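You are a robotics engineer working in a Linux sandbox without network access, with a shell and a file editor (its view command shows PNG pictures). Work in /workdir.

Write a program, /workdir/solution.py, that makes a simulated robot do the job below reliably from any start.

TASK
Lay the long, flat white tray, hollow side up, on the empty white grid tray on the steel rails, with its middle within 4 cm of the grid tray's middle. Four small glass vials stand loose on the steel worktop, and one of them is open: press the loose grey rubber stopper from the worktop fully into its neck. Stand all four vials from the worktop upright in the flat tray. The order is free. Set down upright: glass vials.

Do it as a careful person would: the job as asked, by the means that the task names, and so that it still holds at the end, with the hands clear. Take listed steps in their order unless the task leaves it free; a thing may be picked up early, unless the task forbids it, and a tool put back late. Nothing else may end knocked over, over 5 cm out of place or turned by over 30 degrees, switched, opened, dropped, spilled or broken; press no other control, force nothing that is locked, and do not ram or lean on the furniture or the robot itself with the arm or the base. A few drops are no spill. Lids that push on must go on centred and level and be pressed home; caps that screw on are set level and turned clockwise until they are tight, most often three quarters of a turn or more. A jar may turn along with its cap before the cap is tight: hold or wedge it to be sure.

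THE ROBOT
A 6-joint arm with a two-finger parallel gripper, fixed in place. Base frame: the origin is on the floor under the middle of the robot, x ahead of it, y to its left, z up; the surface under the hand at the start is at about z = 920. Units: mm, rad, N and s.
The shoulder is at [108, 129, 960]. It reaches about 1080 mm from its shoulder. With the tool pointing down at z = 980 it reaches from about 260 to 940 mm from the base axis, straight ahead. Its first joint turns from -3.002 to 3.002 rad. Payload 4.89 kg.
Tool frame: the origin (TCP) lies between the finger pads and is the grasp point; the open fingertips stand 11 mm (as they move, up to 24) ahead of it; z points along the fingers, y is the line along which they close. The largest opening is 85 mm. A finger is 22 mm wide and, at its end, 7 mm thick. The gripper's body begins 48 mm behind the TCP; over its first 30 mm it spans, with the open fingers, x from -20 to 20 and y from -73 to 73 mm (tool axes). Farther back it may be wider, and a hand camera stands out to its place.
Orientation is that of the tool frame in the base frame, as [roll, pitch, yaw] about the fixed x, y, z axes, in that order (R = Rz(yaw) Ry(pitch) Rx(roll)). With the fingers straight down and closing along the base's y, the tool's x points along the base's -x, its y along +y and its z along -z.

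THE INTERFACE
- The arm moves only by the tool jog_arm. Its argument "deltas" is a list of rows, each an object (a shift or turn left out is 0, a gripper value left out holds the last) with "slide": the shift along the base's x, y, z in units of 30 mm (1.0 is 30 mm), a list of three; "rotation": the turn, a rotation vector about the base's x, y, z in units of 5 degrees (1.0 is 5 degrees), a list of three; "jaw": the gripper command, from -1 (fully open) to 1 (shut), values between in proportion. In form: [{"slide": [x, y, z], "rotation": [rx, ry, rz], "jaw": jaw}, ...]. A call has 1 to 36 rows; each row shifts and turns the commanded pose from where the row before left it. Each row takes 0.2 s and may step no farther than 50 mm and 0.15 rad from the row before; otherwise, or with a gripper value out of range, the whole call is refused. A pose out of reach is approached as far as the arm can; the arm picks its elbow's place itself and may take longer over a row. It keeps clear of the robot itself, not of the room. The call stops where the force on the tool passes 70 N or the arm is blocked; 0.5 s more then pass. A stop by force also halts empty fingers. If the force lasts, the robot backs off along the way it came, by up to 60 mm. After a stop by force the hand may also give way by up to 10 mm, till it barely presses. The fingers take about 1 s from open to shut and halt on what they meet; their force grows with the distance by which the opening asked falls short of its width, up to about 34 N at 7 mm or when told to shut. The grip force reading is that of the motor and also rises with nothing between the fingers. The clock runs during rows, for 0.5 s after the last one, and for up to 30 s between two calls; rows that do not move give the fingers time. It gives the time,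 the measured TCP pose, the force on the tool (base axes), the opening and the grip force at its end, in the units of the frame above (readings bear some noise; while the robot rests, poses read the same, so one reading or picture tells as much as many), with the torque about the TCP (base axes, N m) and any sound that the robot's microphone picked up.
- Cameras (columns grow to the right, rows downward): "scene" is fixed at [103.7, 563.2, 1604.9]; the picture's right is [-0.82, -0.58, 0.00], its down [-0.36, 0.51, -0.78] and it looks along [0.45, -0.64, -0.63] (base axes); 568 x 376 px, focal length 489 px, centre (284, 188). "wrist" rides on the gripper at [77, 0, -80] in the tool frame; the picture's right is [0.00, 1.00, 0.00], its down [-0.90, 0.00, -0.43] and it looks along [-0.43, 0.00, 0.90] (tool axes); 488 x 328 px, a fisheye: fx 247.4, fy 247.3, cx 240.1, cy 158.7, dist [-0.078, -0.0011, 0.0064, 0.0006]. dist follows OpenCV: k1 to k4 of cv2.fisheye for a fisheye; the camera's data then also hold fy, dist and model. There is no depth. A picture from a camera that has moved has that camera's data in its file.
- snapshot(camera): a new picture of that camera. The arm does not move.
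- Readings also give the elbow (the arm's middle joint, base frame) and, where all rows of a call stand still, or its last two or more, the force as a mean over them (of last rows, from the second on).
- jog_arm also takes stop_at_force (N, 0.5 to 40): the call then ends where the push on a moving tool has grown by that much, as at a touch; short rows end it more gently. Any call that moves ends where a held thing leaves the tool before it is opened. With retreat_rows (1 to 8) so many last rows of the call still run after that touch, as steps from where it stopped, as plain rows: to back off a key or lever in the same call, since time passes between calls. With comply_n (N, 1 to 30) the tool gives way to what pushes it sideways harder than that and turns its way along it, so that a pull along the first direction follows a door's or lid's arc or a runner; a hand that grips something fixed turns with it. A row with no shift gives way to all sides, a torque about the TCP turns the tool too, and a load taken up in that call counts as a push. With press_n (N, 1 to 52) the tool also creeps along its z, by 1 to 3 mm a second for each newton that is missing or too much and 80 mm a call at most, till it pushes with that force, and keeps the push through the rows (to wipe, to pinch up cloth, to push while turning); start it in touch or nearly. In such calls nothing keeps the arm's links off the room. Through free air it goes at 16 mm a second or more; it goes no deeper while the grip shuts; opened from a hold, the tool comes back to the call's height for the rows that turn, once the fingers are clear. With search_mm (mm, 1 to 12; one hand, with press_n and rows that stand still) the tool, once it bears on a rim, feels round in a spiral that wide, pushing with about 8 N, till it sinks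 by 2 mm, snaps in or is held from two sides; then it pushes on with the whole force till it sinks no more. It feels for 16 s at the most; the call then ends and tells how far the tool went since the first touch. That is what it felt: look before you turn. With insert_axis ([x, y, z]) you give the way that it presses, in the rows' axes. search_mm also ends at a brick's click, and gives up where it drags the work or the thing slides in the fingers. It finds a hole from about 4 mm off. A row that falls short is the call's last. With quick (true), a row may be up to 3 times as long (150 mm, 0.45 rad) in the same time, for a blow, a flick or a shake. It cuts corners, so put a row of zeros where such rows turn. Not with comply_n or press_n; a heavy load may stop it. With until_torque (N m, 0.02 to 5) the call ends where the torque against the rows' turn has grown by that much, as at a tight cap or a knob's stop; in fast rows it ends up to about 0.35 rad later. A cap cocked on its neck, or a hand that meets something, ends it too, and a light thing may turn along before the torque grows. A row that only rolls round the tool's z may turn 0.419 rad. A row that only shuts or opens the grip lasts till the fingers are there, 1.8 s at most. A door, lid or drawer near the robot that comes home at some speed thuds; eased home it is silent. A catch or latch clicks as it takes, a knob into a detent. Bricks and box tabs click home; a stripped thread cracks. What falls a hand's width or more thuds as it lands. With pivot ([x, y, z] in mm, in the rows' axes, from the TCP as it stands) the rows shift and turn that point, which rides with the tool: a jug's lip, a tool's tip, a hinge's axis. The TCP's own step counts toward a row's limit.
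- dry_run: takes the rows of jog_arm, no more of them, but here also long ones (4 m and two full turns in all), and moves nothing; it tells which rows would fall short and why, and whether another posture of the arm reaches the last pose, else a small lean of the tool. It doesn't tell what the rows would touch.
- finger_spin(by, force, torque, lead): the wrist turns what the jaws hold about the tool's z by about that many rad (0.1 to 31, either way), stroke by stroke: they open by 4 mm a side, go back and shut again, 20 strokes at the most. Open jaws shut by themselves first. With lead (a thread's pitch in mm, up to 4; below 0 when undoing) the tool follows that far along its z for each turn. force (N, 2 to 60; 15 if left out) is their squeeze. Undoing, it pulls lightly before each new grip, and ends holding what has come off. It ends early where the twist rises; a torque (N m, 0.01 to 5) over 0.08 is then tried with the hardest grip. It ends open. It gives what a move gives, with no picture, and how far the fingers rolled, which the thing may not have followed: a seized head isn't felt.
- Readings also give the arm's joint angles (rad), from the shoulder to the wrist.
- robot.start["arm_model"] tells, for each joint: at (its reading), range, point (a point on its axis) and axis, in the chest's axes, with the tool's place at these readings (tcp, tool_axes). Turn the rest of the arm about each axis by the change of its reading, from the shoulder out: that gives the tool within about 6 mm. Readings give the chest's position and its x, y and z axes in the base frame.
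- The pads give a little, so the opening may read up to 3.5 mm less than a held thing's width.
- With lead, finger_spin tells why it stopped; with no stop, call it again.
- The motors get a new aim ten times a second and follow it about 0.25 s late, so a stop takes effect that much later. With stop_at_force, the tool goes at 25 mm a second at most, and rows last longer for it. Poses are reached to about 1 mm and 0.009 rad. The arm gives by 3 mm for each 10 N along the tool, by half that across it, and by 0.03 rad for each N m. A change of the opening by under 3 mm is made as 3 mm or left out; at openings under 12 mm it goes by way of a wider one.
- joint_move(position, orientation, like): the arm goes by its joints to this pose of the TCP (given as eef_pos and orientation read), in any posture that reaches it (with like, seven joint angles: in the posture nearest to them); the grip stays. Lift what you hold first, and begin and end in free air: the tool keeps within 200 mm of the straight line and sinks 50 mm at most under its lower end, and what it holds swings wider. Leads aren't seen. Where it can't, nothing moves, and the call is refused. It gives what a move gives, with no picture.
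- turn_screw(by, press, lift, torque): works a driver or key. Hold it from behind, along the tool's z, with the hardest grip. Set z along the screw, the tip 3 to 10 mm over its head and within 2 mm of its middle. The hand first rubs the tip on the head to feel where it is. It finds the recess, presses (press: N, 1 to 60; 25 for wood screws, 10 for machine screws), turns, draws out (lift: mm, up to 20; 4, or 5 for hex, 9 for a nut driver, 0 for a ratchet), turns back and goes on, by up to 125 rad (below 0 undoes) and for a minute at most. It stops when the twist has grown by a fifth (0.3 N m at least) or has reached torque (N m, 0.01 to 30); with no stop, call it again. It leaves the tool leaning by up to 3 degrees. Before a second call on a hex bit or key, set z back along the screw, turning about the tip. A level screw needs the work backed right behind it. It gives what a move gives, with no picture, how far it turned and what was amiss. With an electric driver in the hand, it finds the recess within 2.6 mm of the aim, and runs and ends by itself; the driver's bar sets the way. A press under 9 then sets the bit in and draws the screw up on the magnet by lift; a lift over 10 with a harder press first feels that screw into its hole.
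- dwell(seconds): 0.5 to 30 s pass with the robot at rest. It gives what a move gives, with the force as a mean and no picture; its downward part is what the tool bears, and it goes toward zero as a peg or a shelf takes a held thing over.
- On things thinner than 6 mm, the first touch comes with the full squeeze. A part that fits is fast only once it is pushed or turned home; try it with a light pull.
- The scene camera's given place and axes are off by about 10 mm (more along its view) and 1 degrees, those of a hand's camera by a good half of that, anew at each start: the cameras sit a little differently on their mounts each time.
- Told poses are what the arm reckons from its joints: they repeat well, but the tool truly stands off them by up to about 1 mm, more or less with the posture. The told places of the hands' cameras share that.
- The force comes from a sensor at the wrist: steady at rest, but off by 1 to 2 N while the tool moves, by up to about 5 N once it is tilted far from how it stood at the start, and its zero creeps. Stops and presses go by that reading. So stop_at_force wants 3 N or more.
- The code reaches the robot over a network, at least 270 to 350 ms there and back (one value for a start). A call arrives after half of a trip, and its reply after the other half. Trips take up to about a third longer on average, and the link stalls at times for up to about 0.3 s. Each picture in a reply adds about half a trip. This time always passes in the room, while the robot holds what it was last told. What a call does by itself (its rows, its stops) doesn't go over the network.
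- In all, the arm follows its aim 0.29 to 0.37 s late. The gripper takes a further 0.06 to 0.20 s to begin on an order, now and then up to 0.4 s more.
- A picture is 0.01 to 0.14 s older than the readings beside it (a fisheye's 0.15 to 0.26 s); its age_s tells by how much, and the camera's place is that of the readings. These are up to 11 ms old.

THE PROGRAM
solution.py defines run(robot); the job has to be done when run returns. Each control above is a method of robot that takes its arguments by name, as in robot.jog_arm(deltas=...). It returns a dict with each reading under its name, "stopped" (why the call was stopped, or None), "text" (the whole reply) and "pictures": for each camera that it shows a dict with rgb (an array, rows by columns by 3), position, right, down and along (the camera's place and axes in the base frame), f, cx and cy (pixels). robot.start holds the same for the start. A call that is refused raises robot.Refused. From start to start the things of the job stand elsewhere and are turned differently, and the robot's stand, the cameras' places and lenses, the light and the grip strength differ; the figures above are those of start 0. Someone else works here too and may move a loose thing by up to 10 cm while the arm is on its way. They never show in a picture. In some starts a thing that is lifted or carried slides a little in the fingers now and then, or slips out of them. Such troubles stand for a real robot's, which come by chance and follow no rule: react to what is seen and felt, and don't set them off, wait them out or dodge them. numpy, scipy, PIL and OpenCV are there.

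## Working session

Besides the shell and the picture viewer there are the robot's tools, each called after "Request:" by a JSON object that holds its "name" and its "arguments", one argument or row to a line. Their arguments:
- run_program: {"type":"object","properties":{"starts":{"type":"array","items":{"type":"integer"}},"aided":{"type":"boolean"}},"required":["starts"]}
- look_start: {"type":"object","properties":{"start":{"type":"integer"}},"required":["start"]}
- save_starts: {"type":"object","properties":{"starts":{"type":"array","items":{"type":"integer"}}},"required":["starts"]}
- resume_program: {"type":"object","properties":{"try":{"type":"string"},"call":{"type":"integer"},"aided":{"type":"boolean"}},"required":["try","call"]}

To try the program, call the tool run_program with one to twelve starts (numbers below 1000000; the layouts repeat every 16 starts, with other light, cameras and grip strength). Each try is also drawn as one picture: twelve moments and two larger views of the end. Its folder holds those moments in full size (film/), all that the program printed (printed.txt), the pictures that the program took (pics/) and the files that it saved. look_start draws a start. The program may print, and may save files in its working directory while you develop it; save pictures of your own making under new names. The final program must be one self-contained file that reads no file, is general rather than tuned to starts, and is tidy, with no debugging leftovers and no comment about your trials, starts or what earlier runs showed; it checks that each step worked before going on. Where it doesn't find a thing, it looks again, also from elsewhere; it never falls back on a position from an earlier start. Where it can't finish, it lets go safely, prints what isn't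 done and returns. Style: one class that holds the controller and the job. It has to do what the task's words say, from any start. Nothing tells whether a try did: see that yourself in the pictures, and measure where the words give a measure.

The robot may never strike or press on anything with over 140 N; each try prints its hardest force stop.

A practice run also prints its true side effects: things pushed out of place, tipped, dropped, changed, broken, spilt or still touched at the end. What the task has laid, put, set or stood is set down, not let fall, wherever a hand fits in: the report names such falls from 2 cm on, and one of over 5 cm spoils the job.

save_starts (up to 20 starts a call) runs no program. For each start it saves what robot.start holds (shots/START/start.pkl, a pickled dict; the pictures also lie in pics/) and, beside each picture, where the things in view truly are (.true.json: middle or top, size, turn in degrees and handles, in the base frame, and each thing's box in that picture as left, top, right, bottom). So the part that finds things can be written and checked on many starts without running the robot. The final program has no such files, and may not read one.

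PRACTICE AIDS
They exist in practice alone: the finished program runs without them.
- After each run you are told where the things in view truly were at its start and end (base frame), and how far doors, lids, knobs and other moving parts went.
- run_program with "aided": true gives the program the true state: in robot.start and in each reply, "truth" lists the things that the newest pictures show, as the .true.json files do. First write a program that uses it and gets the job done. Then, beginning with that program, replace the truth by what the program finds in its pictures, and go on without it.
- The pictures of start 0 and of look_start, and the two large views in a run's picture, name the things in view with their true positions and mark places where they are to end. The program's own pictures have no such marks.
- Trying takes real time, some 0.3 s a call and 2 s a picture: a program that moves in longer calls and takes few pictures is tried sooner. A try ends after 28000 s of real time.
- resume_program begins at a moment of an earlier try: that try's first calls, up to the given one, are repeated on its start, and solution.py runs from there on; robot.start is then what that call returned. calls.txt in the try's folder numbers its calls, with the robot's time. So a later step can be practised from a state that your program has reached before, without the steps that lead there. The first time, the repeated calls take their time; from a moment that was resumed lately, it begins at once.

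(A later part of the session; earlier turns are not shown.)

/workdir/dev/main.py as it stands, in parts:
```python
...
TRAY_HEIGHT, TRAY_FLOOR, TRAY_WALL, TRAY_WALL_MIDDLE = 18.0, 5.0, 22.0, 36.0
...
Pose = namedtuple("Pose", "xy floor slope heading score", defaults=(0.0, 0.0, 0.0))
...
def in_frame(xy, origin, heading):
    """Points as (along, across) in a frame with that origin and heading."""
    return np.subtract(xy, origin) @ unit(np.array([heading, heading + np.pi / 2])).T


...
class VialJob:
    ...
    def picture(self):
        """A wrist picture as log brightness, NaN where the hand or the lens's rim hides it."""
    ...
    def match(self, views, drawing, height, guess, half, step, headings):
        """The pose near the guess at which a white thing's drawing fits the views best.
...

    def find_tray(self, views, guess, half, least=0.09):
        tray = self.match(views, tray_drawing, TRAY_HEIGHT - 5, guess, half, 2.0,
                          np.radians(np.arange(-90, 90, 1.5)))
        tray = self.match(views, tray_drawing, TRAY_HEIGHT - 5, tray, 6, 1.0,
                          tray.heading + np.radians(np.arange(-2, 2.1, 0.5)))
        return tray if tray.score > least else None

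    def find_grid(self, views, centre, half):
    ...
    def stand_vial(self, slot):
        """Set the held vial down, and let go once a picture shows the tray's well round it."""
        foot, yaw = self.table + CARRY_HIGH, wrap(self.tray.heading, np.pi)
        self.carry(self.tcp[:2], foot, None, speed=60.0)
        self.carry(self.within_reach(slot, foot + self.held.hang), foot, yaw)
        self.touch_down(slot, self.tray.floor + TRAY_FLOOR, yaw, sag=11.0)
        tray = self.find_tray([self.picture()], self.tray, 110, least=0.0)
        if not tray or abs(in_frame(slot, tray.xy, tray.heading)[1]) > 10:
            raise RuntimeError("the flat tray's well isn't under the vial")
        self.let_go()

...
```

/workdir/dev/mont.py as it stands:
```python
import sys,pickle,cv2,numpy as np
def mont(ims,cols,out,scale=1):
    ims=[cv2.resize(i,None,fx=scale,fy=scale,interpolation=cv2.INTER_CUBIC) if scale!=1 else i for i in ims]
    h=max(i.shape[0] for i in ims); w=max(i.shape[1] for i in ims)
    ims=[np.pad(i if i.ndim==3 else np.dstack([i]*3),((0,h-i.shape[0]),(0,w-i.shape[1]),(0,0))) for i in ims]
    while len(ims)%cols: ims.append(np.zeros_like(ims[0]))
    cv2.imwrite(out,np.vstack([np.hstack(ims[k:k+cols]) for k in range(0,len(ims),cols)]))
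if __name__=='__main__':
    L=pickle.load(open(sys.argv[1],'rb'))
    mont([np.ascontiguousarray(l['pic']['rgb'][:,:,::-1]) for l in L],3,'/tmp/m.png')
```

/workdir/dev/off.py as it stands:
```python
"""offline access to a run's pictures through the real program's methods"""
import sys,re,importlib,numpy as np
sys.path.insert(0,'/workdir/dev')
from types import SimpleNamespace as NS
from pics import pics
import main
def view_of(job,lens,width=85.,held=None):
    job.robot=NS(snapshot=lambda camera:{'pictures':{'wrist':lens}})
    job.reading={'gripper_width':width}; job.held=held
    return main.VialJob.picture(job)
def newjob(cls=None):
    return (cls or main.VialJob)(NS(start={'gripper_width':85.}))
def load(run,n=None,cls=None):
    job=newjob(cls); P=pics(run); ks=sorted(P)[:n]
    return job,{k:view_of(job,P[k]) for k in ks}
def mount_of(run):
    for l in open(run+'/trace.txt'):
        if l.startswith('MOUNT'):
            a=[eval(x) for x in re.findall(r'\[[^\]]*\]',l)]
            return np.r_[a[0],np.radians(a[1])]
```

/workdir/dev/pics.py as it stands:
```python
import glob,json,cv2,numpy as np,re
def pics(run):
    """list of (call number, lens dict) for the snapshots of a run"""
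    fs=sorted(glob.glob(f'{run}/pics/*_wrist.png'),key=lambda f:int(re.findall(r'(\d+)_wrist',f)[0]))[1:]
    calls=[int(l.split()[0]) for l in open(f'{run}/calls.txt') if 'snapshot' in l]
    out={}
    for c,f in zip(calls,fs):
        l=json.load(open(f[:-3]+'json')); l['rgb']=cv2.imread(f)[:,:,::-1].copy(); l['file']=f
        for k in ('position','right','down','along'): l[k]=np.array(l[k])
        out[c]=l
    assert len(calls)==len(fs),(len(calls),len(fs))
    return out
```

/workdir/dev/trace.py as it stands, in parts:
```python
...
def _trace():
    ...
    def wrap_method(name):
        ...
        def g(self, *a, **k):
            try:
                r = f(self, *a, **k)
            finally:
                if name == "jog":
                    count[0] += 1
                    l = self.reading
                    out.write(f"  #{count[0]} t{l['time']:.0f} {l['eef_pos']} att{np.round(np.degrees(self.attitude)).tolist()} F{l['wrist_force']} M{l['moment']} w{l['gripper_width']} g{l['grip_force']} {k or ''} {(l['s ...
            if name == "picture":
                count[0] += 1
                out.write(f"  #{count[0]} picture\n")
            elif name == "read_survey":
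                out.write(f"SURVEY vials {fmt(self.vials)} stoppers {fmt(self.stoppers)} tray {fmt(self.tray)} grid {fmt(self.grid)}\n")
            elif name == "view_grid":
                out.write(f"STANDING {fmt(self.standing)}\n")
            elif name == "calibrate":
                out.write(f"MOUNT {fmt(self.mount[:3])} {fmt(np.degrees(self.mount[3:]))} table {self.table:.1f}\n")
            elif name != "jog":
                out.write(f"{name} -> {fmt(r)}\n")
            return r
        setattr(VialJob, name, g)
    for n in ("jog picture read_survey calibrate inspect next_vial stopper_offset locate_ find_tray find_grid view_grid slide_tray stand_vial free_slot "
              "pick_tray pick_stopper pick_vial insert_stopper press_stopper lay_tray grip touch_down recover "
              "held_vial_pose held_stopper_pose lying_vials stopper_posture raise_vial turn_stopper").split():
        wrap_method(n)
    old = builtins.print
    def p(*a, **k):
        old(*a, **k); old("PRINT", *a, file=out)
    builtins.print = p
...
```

```bash
cd /workdir && cat dev/slides.py; python3 - <<'E'
import glob,re,collections
n=collections.Counter(); 
for f in sorted(glob.glob('runs/0*/trace.txt')):
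    L=open(f).read().split('\n')
    v=sum(l.startswith('pick_vial') for l in L); t=sum(l.startswith('pick_tray') for l in L); s=sum(l.startswith('pick_stopper') for l in L)
    n['v']+=v; n['t']+=t; n['s']+=s
    for i,l in enumerate(L):
        if 'left the tool' in l:
            g=max(k for k in range(i) if L[k].startswith('grip')) if any(L[k].startswith('grip') for k in range(i)) else 0
            print(f[5:-10], L[g-1][:48], '->', l[:60], re.search(r'row \d+',l)[0], L[i+1][:60])
print(n)
E
```

```text
import glob,re,sys,numpy as np
for run in sorted(sum((glob.glob(f'runs/{p}_*') for p in sys.argv[1:]),[])):
    try: L=open(run+'/trace.txt').read().split('\n')
    except: continue
    out=[];zg=None
    def z(l): return eval(re.search(r'(\[.*?\])',l)[1])[2]
    for i,l in enumerate(L):
        if l.startswith('grip ->'): zg=z(L[i-1]); w=re.search(r' w([\d.]+)',L[i-1])[1]
        if l.startswith('set_down') and zg:
            j=max(n for n in range(i) if 'stop_at_force' in L[n]); out.append(f"{z(L[j])-zg:.1f}")
        if 'slipped' in l: out.append('SLIP')
    print(run,*out)
008_start21  ->   #58 t115 [518.9, 151.3, 948.9] att[30.0, -0.0, -0.0] F[-0. row 1   #59 t116 [518.9, 151.2, 948.9] att[30.0, -0.0, -0.0] F[-0.
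008_start21  ->   #163 t324 [514.4, 154.8, 950.4] att[30.0, 0.0, -0.0] F[-0. row 1   #164 t326 [514.3, 154.9, 950.8] att[30.0, 0.0, -0.0] F[0.0
013_start14   #88 t196 [493.6, -81.1, 950.2] att[-6.0, -0.0, ->   #89 t198 [493.5, -80.9, 1008.7] att[-6.0, 0.0, -0.0] F[0.1 row 8 PRINT Trouble: the flat tray slipped out of the fingers.
015_start14   #145 t358 [493.4, -81.5, 950.6] att[-6.0, 0.0, ->   #147 t363 [494.3, 48.0, 1011.2] att[-6.0, 0.0, -0.0] F[0.5 row 8 TOUCH flat white tray 3 the flat white tray slipped out of t
016_start37   #50 t120 [534.1, 36.2, 949.2] att[-18.0, -0.0, ->   #52 t125 [534.0, 36.0, 1010.6] att[-19.0, -0.0, 0.0] F[-0. row 7 PRINT Trouble: the flat tray slipped out of the fingers.
016_start37   #129 t293 [584.1, 15.1, 949.7] att[-22.0, -1.0 ->   #131 t298 [584.1, 15.6, 1016.5] att[-22.0, -0.0, -0.0] F[- row 8 PRINT Trouble: the flat tray slipped out of the fingers.
017_start27   #183 t382 [686.2, -108.2, 969.4] att[-11.0, 0. ->   #227 t471 [686.4, -106.4, 969.4] att[-12.0, 0.0, 0.0] F[0. row 4 grip -> None
017_start27   #227 t471 [686.4, -106.4, 969.4] att[-12.0, 0. ->   #272 t562 [686.4, -109.0, 969.5] att[-13.0, 0.0, 0.0] F[-0 row 5 grip -> None
018_start37   #93 t205 [534.2, 36.1, 949.6] att[-18.0, -0.0, ->   #96 t212 [639.9, -14.1, 1014.9] att[-13.0, -0.0, -0.0] F[0 row 7 PRINT Trouble: the flat tray slipped out of the fingers.
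018_start37   #140 t303 [597.5, 14.0, 948.9] att[-22.0, -0.0 ->   #143 t310 [690.4, -31.7, 1015.2] att[-16.0, 0.0, -0.0] F[0 row 6 PRINT Trouble: the flat tray slipped out of the fingers.
018_start43   #89 t190 [519.4, -93.4, 949.1] att[-23.0, 0.0, ->   #94 t203 [816.0, -139.4, 989.7] att[0.0, 0.0, 0.0] F[0.6,  row 4 PRINT Trouble: the flat tray slipped out of the fingers.
020_start37   #217 t476 [651.4, -300.9, 956.8] att[-50.0, 0. ->   #218 t478 [651.7, -300.6, 1032.6] att[-50.0, 0.0, -0.0] F[ row 8 PRINT Trouble: the vial slipped out of the fingers.
020_start37   #365 t812 [531.8, -311.4, 956.0] att[-60.0, 0. ->   #366 t814 [531.6, -311.3, 1019.5] att[-60.0, 0.0, 0.0] F[0 row 7 PRINT Trouble: the vial slipped out of the fingers.
020_start37   #406 t895 [534.7, -308.0, 956.4] att[-60.0, 0. ->   #427 t951 [819.1, -143.3, 982.4] att[5.0, 0.0, -0.0] F[0.6 row 12   #428 t952 [819.1, -143.4, 982.4] att[5.0, 0.0, -0.0] F[0.4
020_start45   #96 t202 [472.4, 13.5, 949.6] att[5.0, -0.0, 0 ->   #99 t211 [752.3, -71.6, 1015.8] att[1.0, 0.0, -0.0] F[-0.4 row 14 PRINT Trouble: the flat tray slipped out of the fingers.
020_start45   #221 t488 [833.3, -58.6, 979.8] att[17.0, -0.0 ->   #223 t493 [807.2, -91.9, 983.8] att[17.0, 0.0, -0.0] F[-0. row 12 PRINT Trouble: the flat tray slipped out of the fingers.
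020_start45   #299 t670 [525.0, 222.2, 956.3] att[50.0, 0.0, ->   #300 t672 [525.0, 221.9, 1016.3] att[50.0, 0.0, -0.0] F[-0 row 7 PRINT Trouble: the vial slipped out of the fingers.
Counter({'v': 148, 't': 53, 's': 41})
```

```bash
cd /workdir && cat > dev/ev_rel.py <<'E'
import sys,glob; sys.path.insert(0,'/workdir/dev')
from off import *
from main import *
from mont import mont
def pose(t):
    g=lambda k: float(re.search(k+r'=([-\d.]+)',t)[1])
    return Pose(np.array(eval(re.search(r'xy=(\[.*?\])',t)[1])),g('floor'),0.0,g('heading'),g('score'))
def cases(prefixes):
    for run in sorted(sum((glob.glob(f'runs/{p}*') for p in prefixes),[])):
        try: P=pics(run)
        except Exception as e: continue
        L=open(run+'/trace.txt').read().split('\n'); job=newjob(); job.mount=mount_of(run); tray=None; moved=False
        for i,l in enumerate(L):
            if l.startswith('STANDING'): tray=pose(L[i-1]); moved=False
            if 'DISPLACED' in l: moved=True
            if l.startswith('touch_down') and L[i+1].endswith('picture'):
                k=int(re.match(r'  #(\d+)',L[i+1])[1])
                yield run,job,view_of(job,P[k],22.,True),tray,moved
if __name__=='__main__':
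    ims=[]
    for run,job,v,tray,moved in cases(sys.argv[1:]):
        m=job.match([v],tray_drawing,13,tray,3,1.0,tray.heading+np.radians([-1,0,1]))
        print(run[5:],'MOVED' if moved else 'ok   ',f'{m.score:.3f} ratio {m.score/tray.score:.2f}',(m.xy-tray.xy).round())
        ims.append(v.lens['rgb'][:200,60:430,::-1].copy())
    mont(ims[-24:],4,'/tmp/m.png',0.8)
E
python3 dev/ev_rel.py 019 020
```

```text
019_start37 ok    0.055 ratio 0.15 [3. 0.]
019_start37 ok    0.082 ratio 0.27 [-1.  2.]
019_start37 ok    0.089 ratio 0.27 [0. 0.]
019_start37 ok    0.056 ratio 0.21 [2. 0.]
019_start41 ok    0.049 ratio 0.15 [3. 1.]
019_start41 ok    0.051 ratio 0.16 [3. 1.]
019_start41 ok    0.054 ratio 0.17 [3. 1.]
019_start41 ok    0.087 ratio 0.31 [0. 1.]
019_start44 ok    0.050 ratio 0.13 [3. 0.]
019_start44 ok    0.051 ratio 0.15 [3. 0.]
019_start44 ok    0.064 ratio 0.20 [3. 0.]
019_start44 ok    0.085 ratio 0.28 [-1. -2.]
019_start49 ok    0.056 ratio 0.15 [3. 0.]
019_start49 ok    0.058 ratio 0.17 [3. 0.]
019_start49 ok    0.057 ratio 0.17 [3. 0.]
019_start49 ok    0.096 ratio 0.31 [0. 0.]
020_start2 MOVED 0.009 ratio 0.02 [-3.  0.]
020_start2 ok    0.053 ratio 0.14 [-1.  0.]
020_start2 ok    0.054 ratio 0.16 [-3.  0.]
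020_start2 ok    0.051 ratio 0.15 [-1.  0.]
020_start2 ok    0.080 ratio 0.26 [-1.  1.]
020_start41 MOVED 0.010 ratio 0.03 [-2.  3.]
020_start41 ok    0.053 ratio 0.15 [3. 0.]
020_start41 ok    0.054 ratio 0.17 [3. 0.]
020_start41 ok    0.050 ratio 0.18 [3. 1.]
020_start41 ok    0.078 ratio 0.27 [-1.  0.]
020_start45 ok    0.050 ratio 0.13 [2. 1.]
020_start45 ok    0.050 ratio 0.15 [0. 0.]
020_start45 MOVED 0.008 ratio 0.03 [ 3. -3.]
020_start45 ok    0.052 ratio 0.16 [0. 0.]
020_start45 MOVED 0.004 ratio 0.01 [0. 2.]
```

View /tmp/m.png

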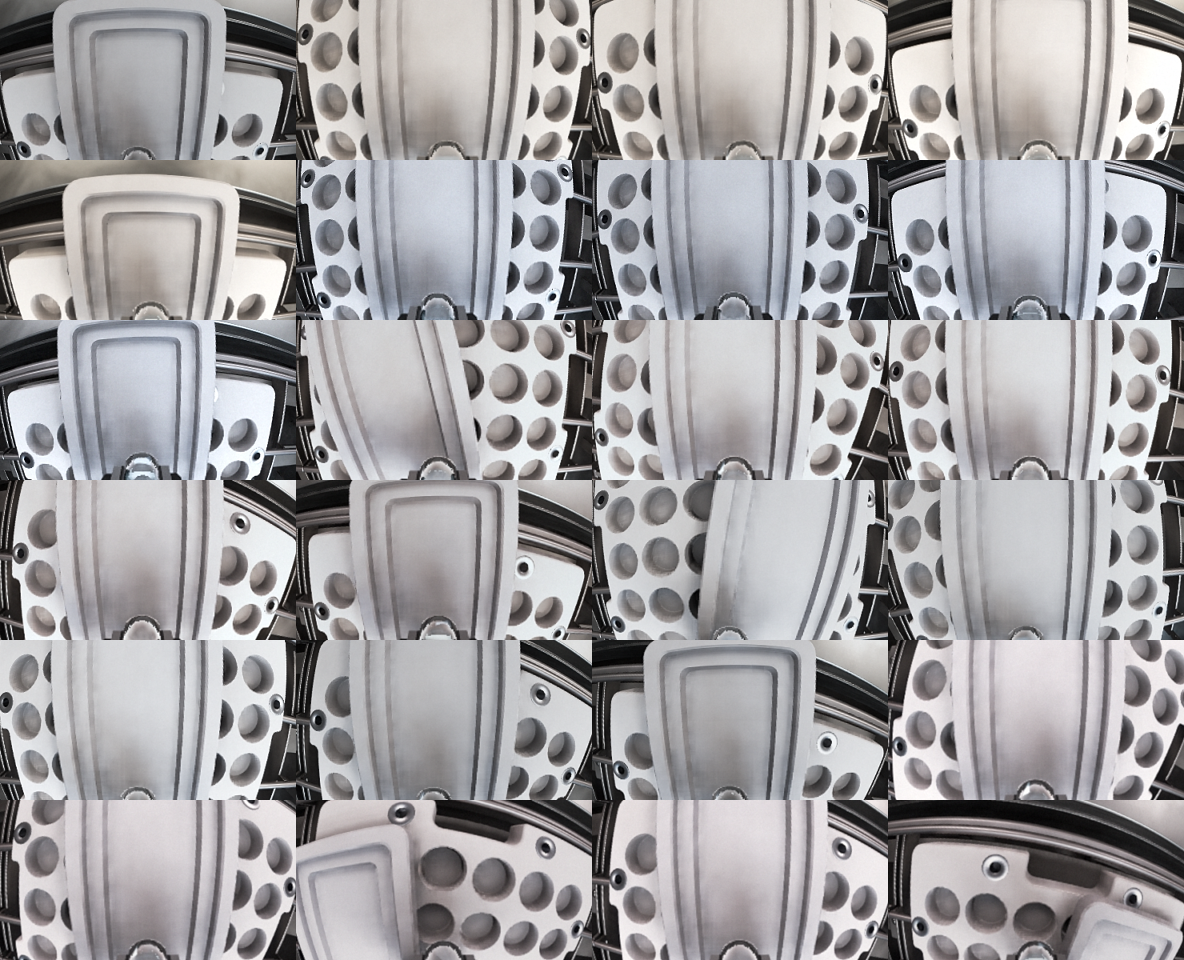

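```bash
cd /workdir && python3 - <<'E'
s=open('dev/main.py').read()
def rep(a,b,n=1):
    global s
    assert s.count(a)==n,(a,s.count(a))
    s=s.replace(a,b)
rep('''    def find_tray(self, views, guess, half, least=0.09):
        tray = self.match(views, tray_drawing, TRAY_HEIGHT - 5, guess, half, 2.0,
                          np.radians(np.arange(-90, 90, 1.5)))
        tray = self.match(views, tray_drawing, TRAY_HEIGHT - 5, tray, 6, 1.0,
                          tray.heading + np.radians(np.arange(-2, 2.1, 0.5)))
        return tray if tray.score > least else None
''','''    def refit_tray(self, views, tray):
        return self.match(views, tray_drawing, TRAY_HEIGHT - 5, tray, 5, 1.0,
                          tray.heading + np.radians(np.arange(-2, 2.1, 0.5)))

    def find_tray(self, views, guess, half):
        tray = self.refit_tray(views, self.match(views, tray_drawing, TRAY_HEIGHT - 5, guess, half, 2.0,
                                                 np.radians(np.arange(-90, 90, 1.5))))
        return tray if tray.score > 0.09 else None
''')
rep('''        tray = self.find_tray([self.picture()], self.tray, 110, least=0.0)
        if not tray or abs(in_frame(slot, tray.xy, tray.heading)[1]) > 10:
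            raise RuntimeError("the flat tray's well isn't under the vial")
''','''        if self.refit_tray([self.picture()], self.tray).score < 0.027:
            raise RuntimeError("the flat tray isn't under the vial as it was seen")
''')
rep('''and let go once a picture shows the tray's well round it."""''','''and let go once a picture shows the tray still in place."""''')
open('dev/main.py','w').write(s)
t=open('dev/trace.py').read()
t=t.replace('''            elif name != "jog":''','''            elif name == "refit_tray":
                if self.held: out.write(f"RELEASE {r.score:.3f}\\n")
            elif name != "jog":''').replace('view_grid slide_tray','refit_tray view_grid slide_tray')
open('dev/trace.py','w').write(t)
e=open('dev/ev_rel.py').read().replace("job.match([v],tray_drawing,13,tray,3,1.0,tray.heading+np.radians([-1,0,1]))","job.refit_tray([v],tray)")
open('dev/ev_rel.py','w').write(e)
E
python3 dev/ev_rel.py 019 020 | awk '{print $2,$3}' | sort | tr '\n' ' '; cat dev/main.py dev/trace.py > solution.py
```

```text
MOVED 0.008 MOVED 0.009 MOVED 0.009 MOVED 0.010 ok 0.050 ok 0.051 ok 0.051 ok 0.051 ok 0.051 ok 0.051 ok 0.052 ok 0.052 ok 0.053 ok 0.053 ok 0.053 ok 0.054 ok 0.055 ok 0.056 ok 0.057 ok 0.057 ok 0.057 ok 0.057 ok 0.059 ok 0.064 ok 0.078 ok 0.080 ok 0.083 ok 0.085 ok 0.087 ok 0.089 ok 0.096 
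```

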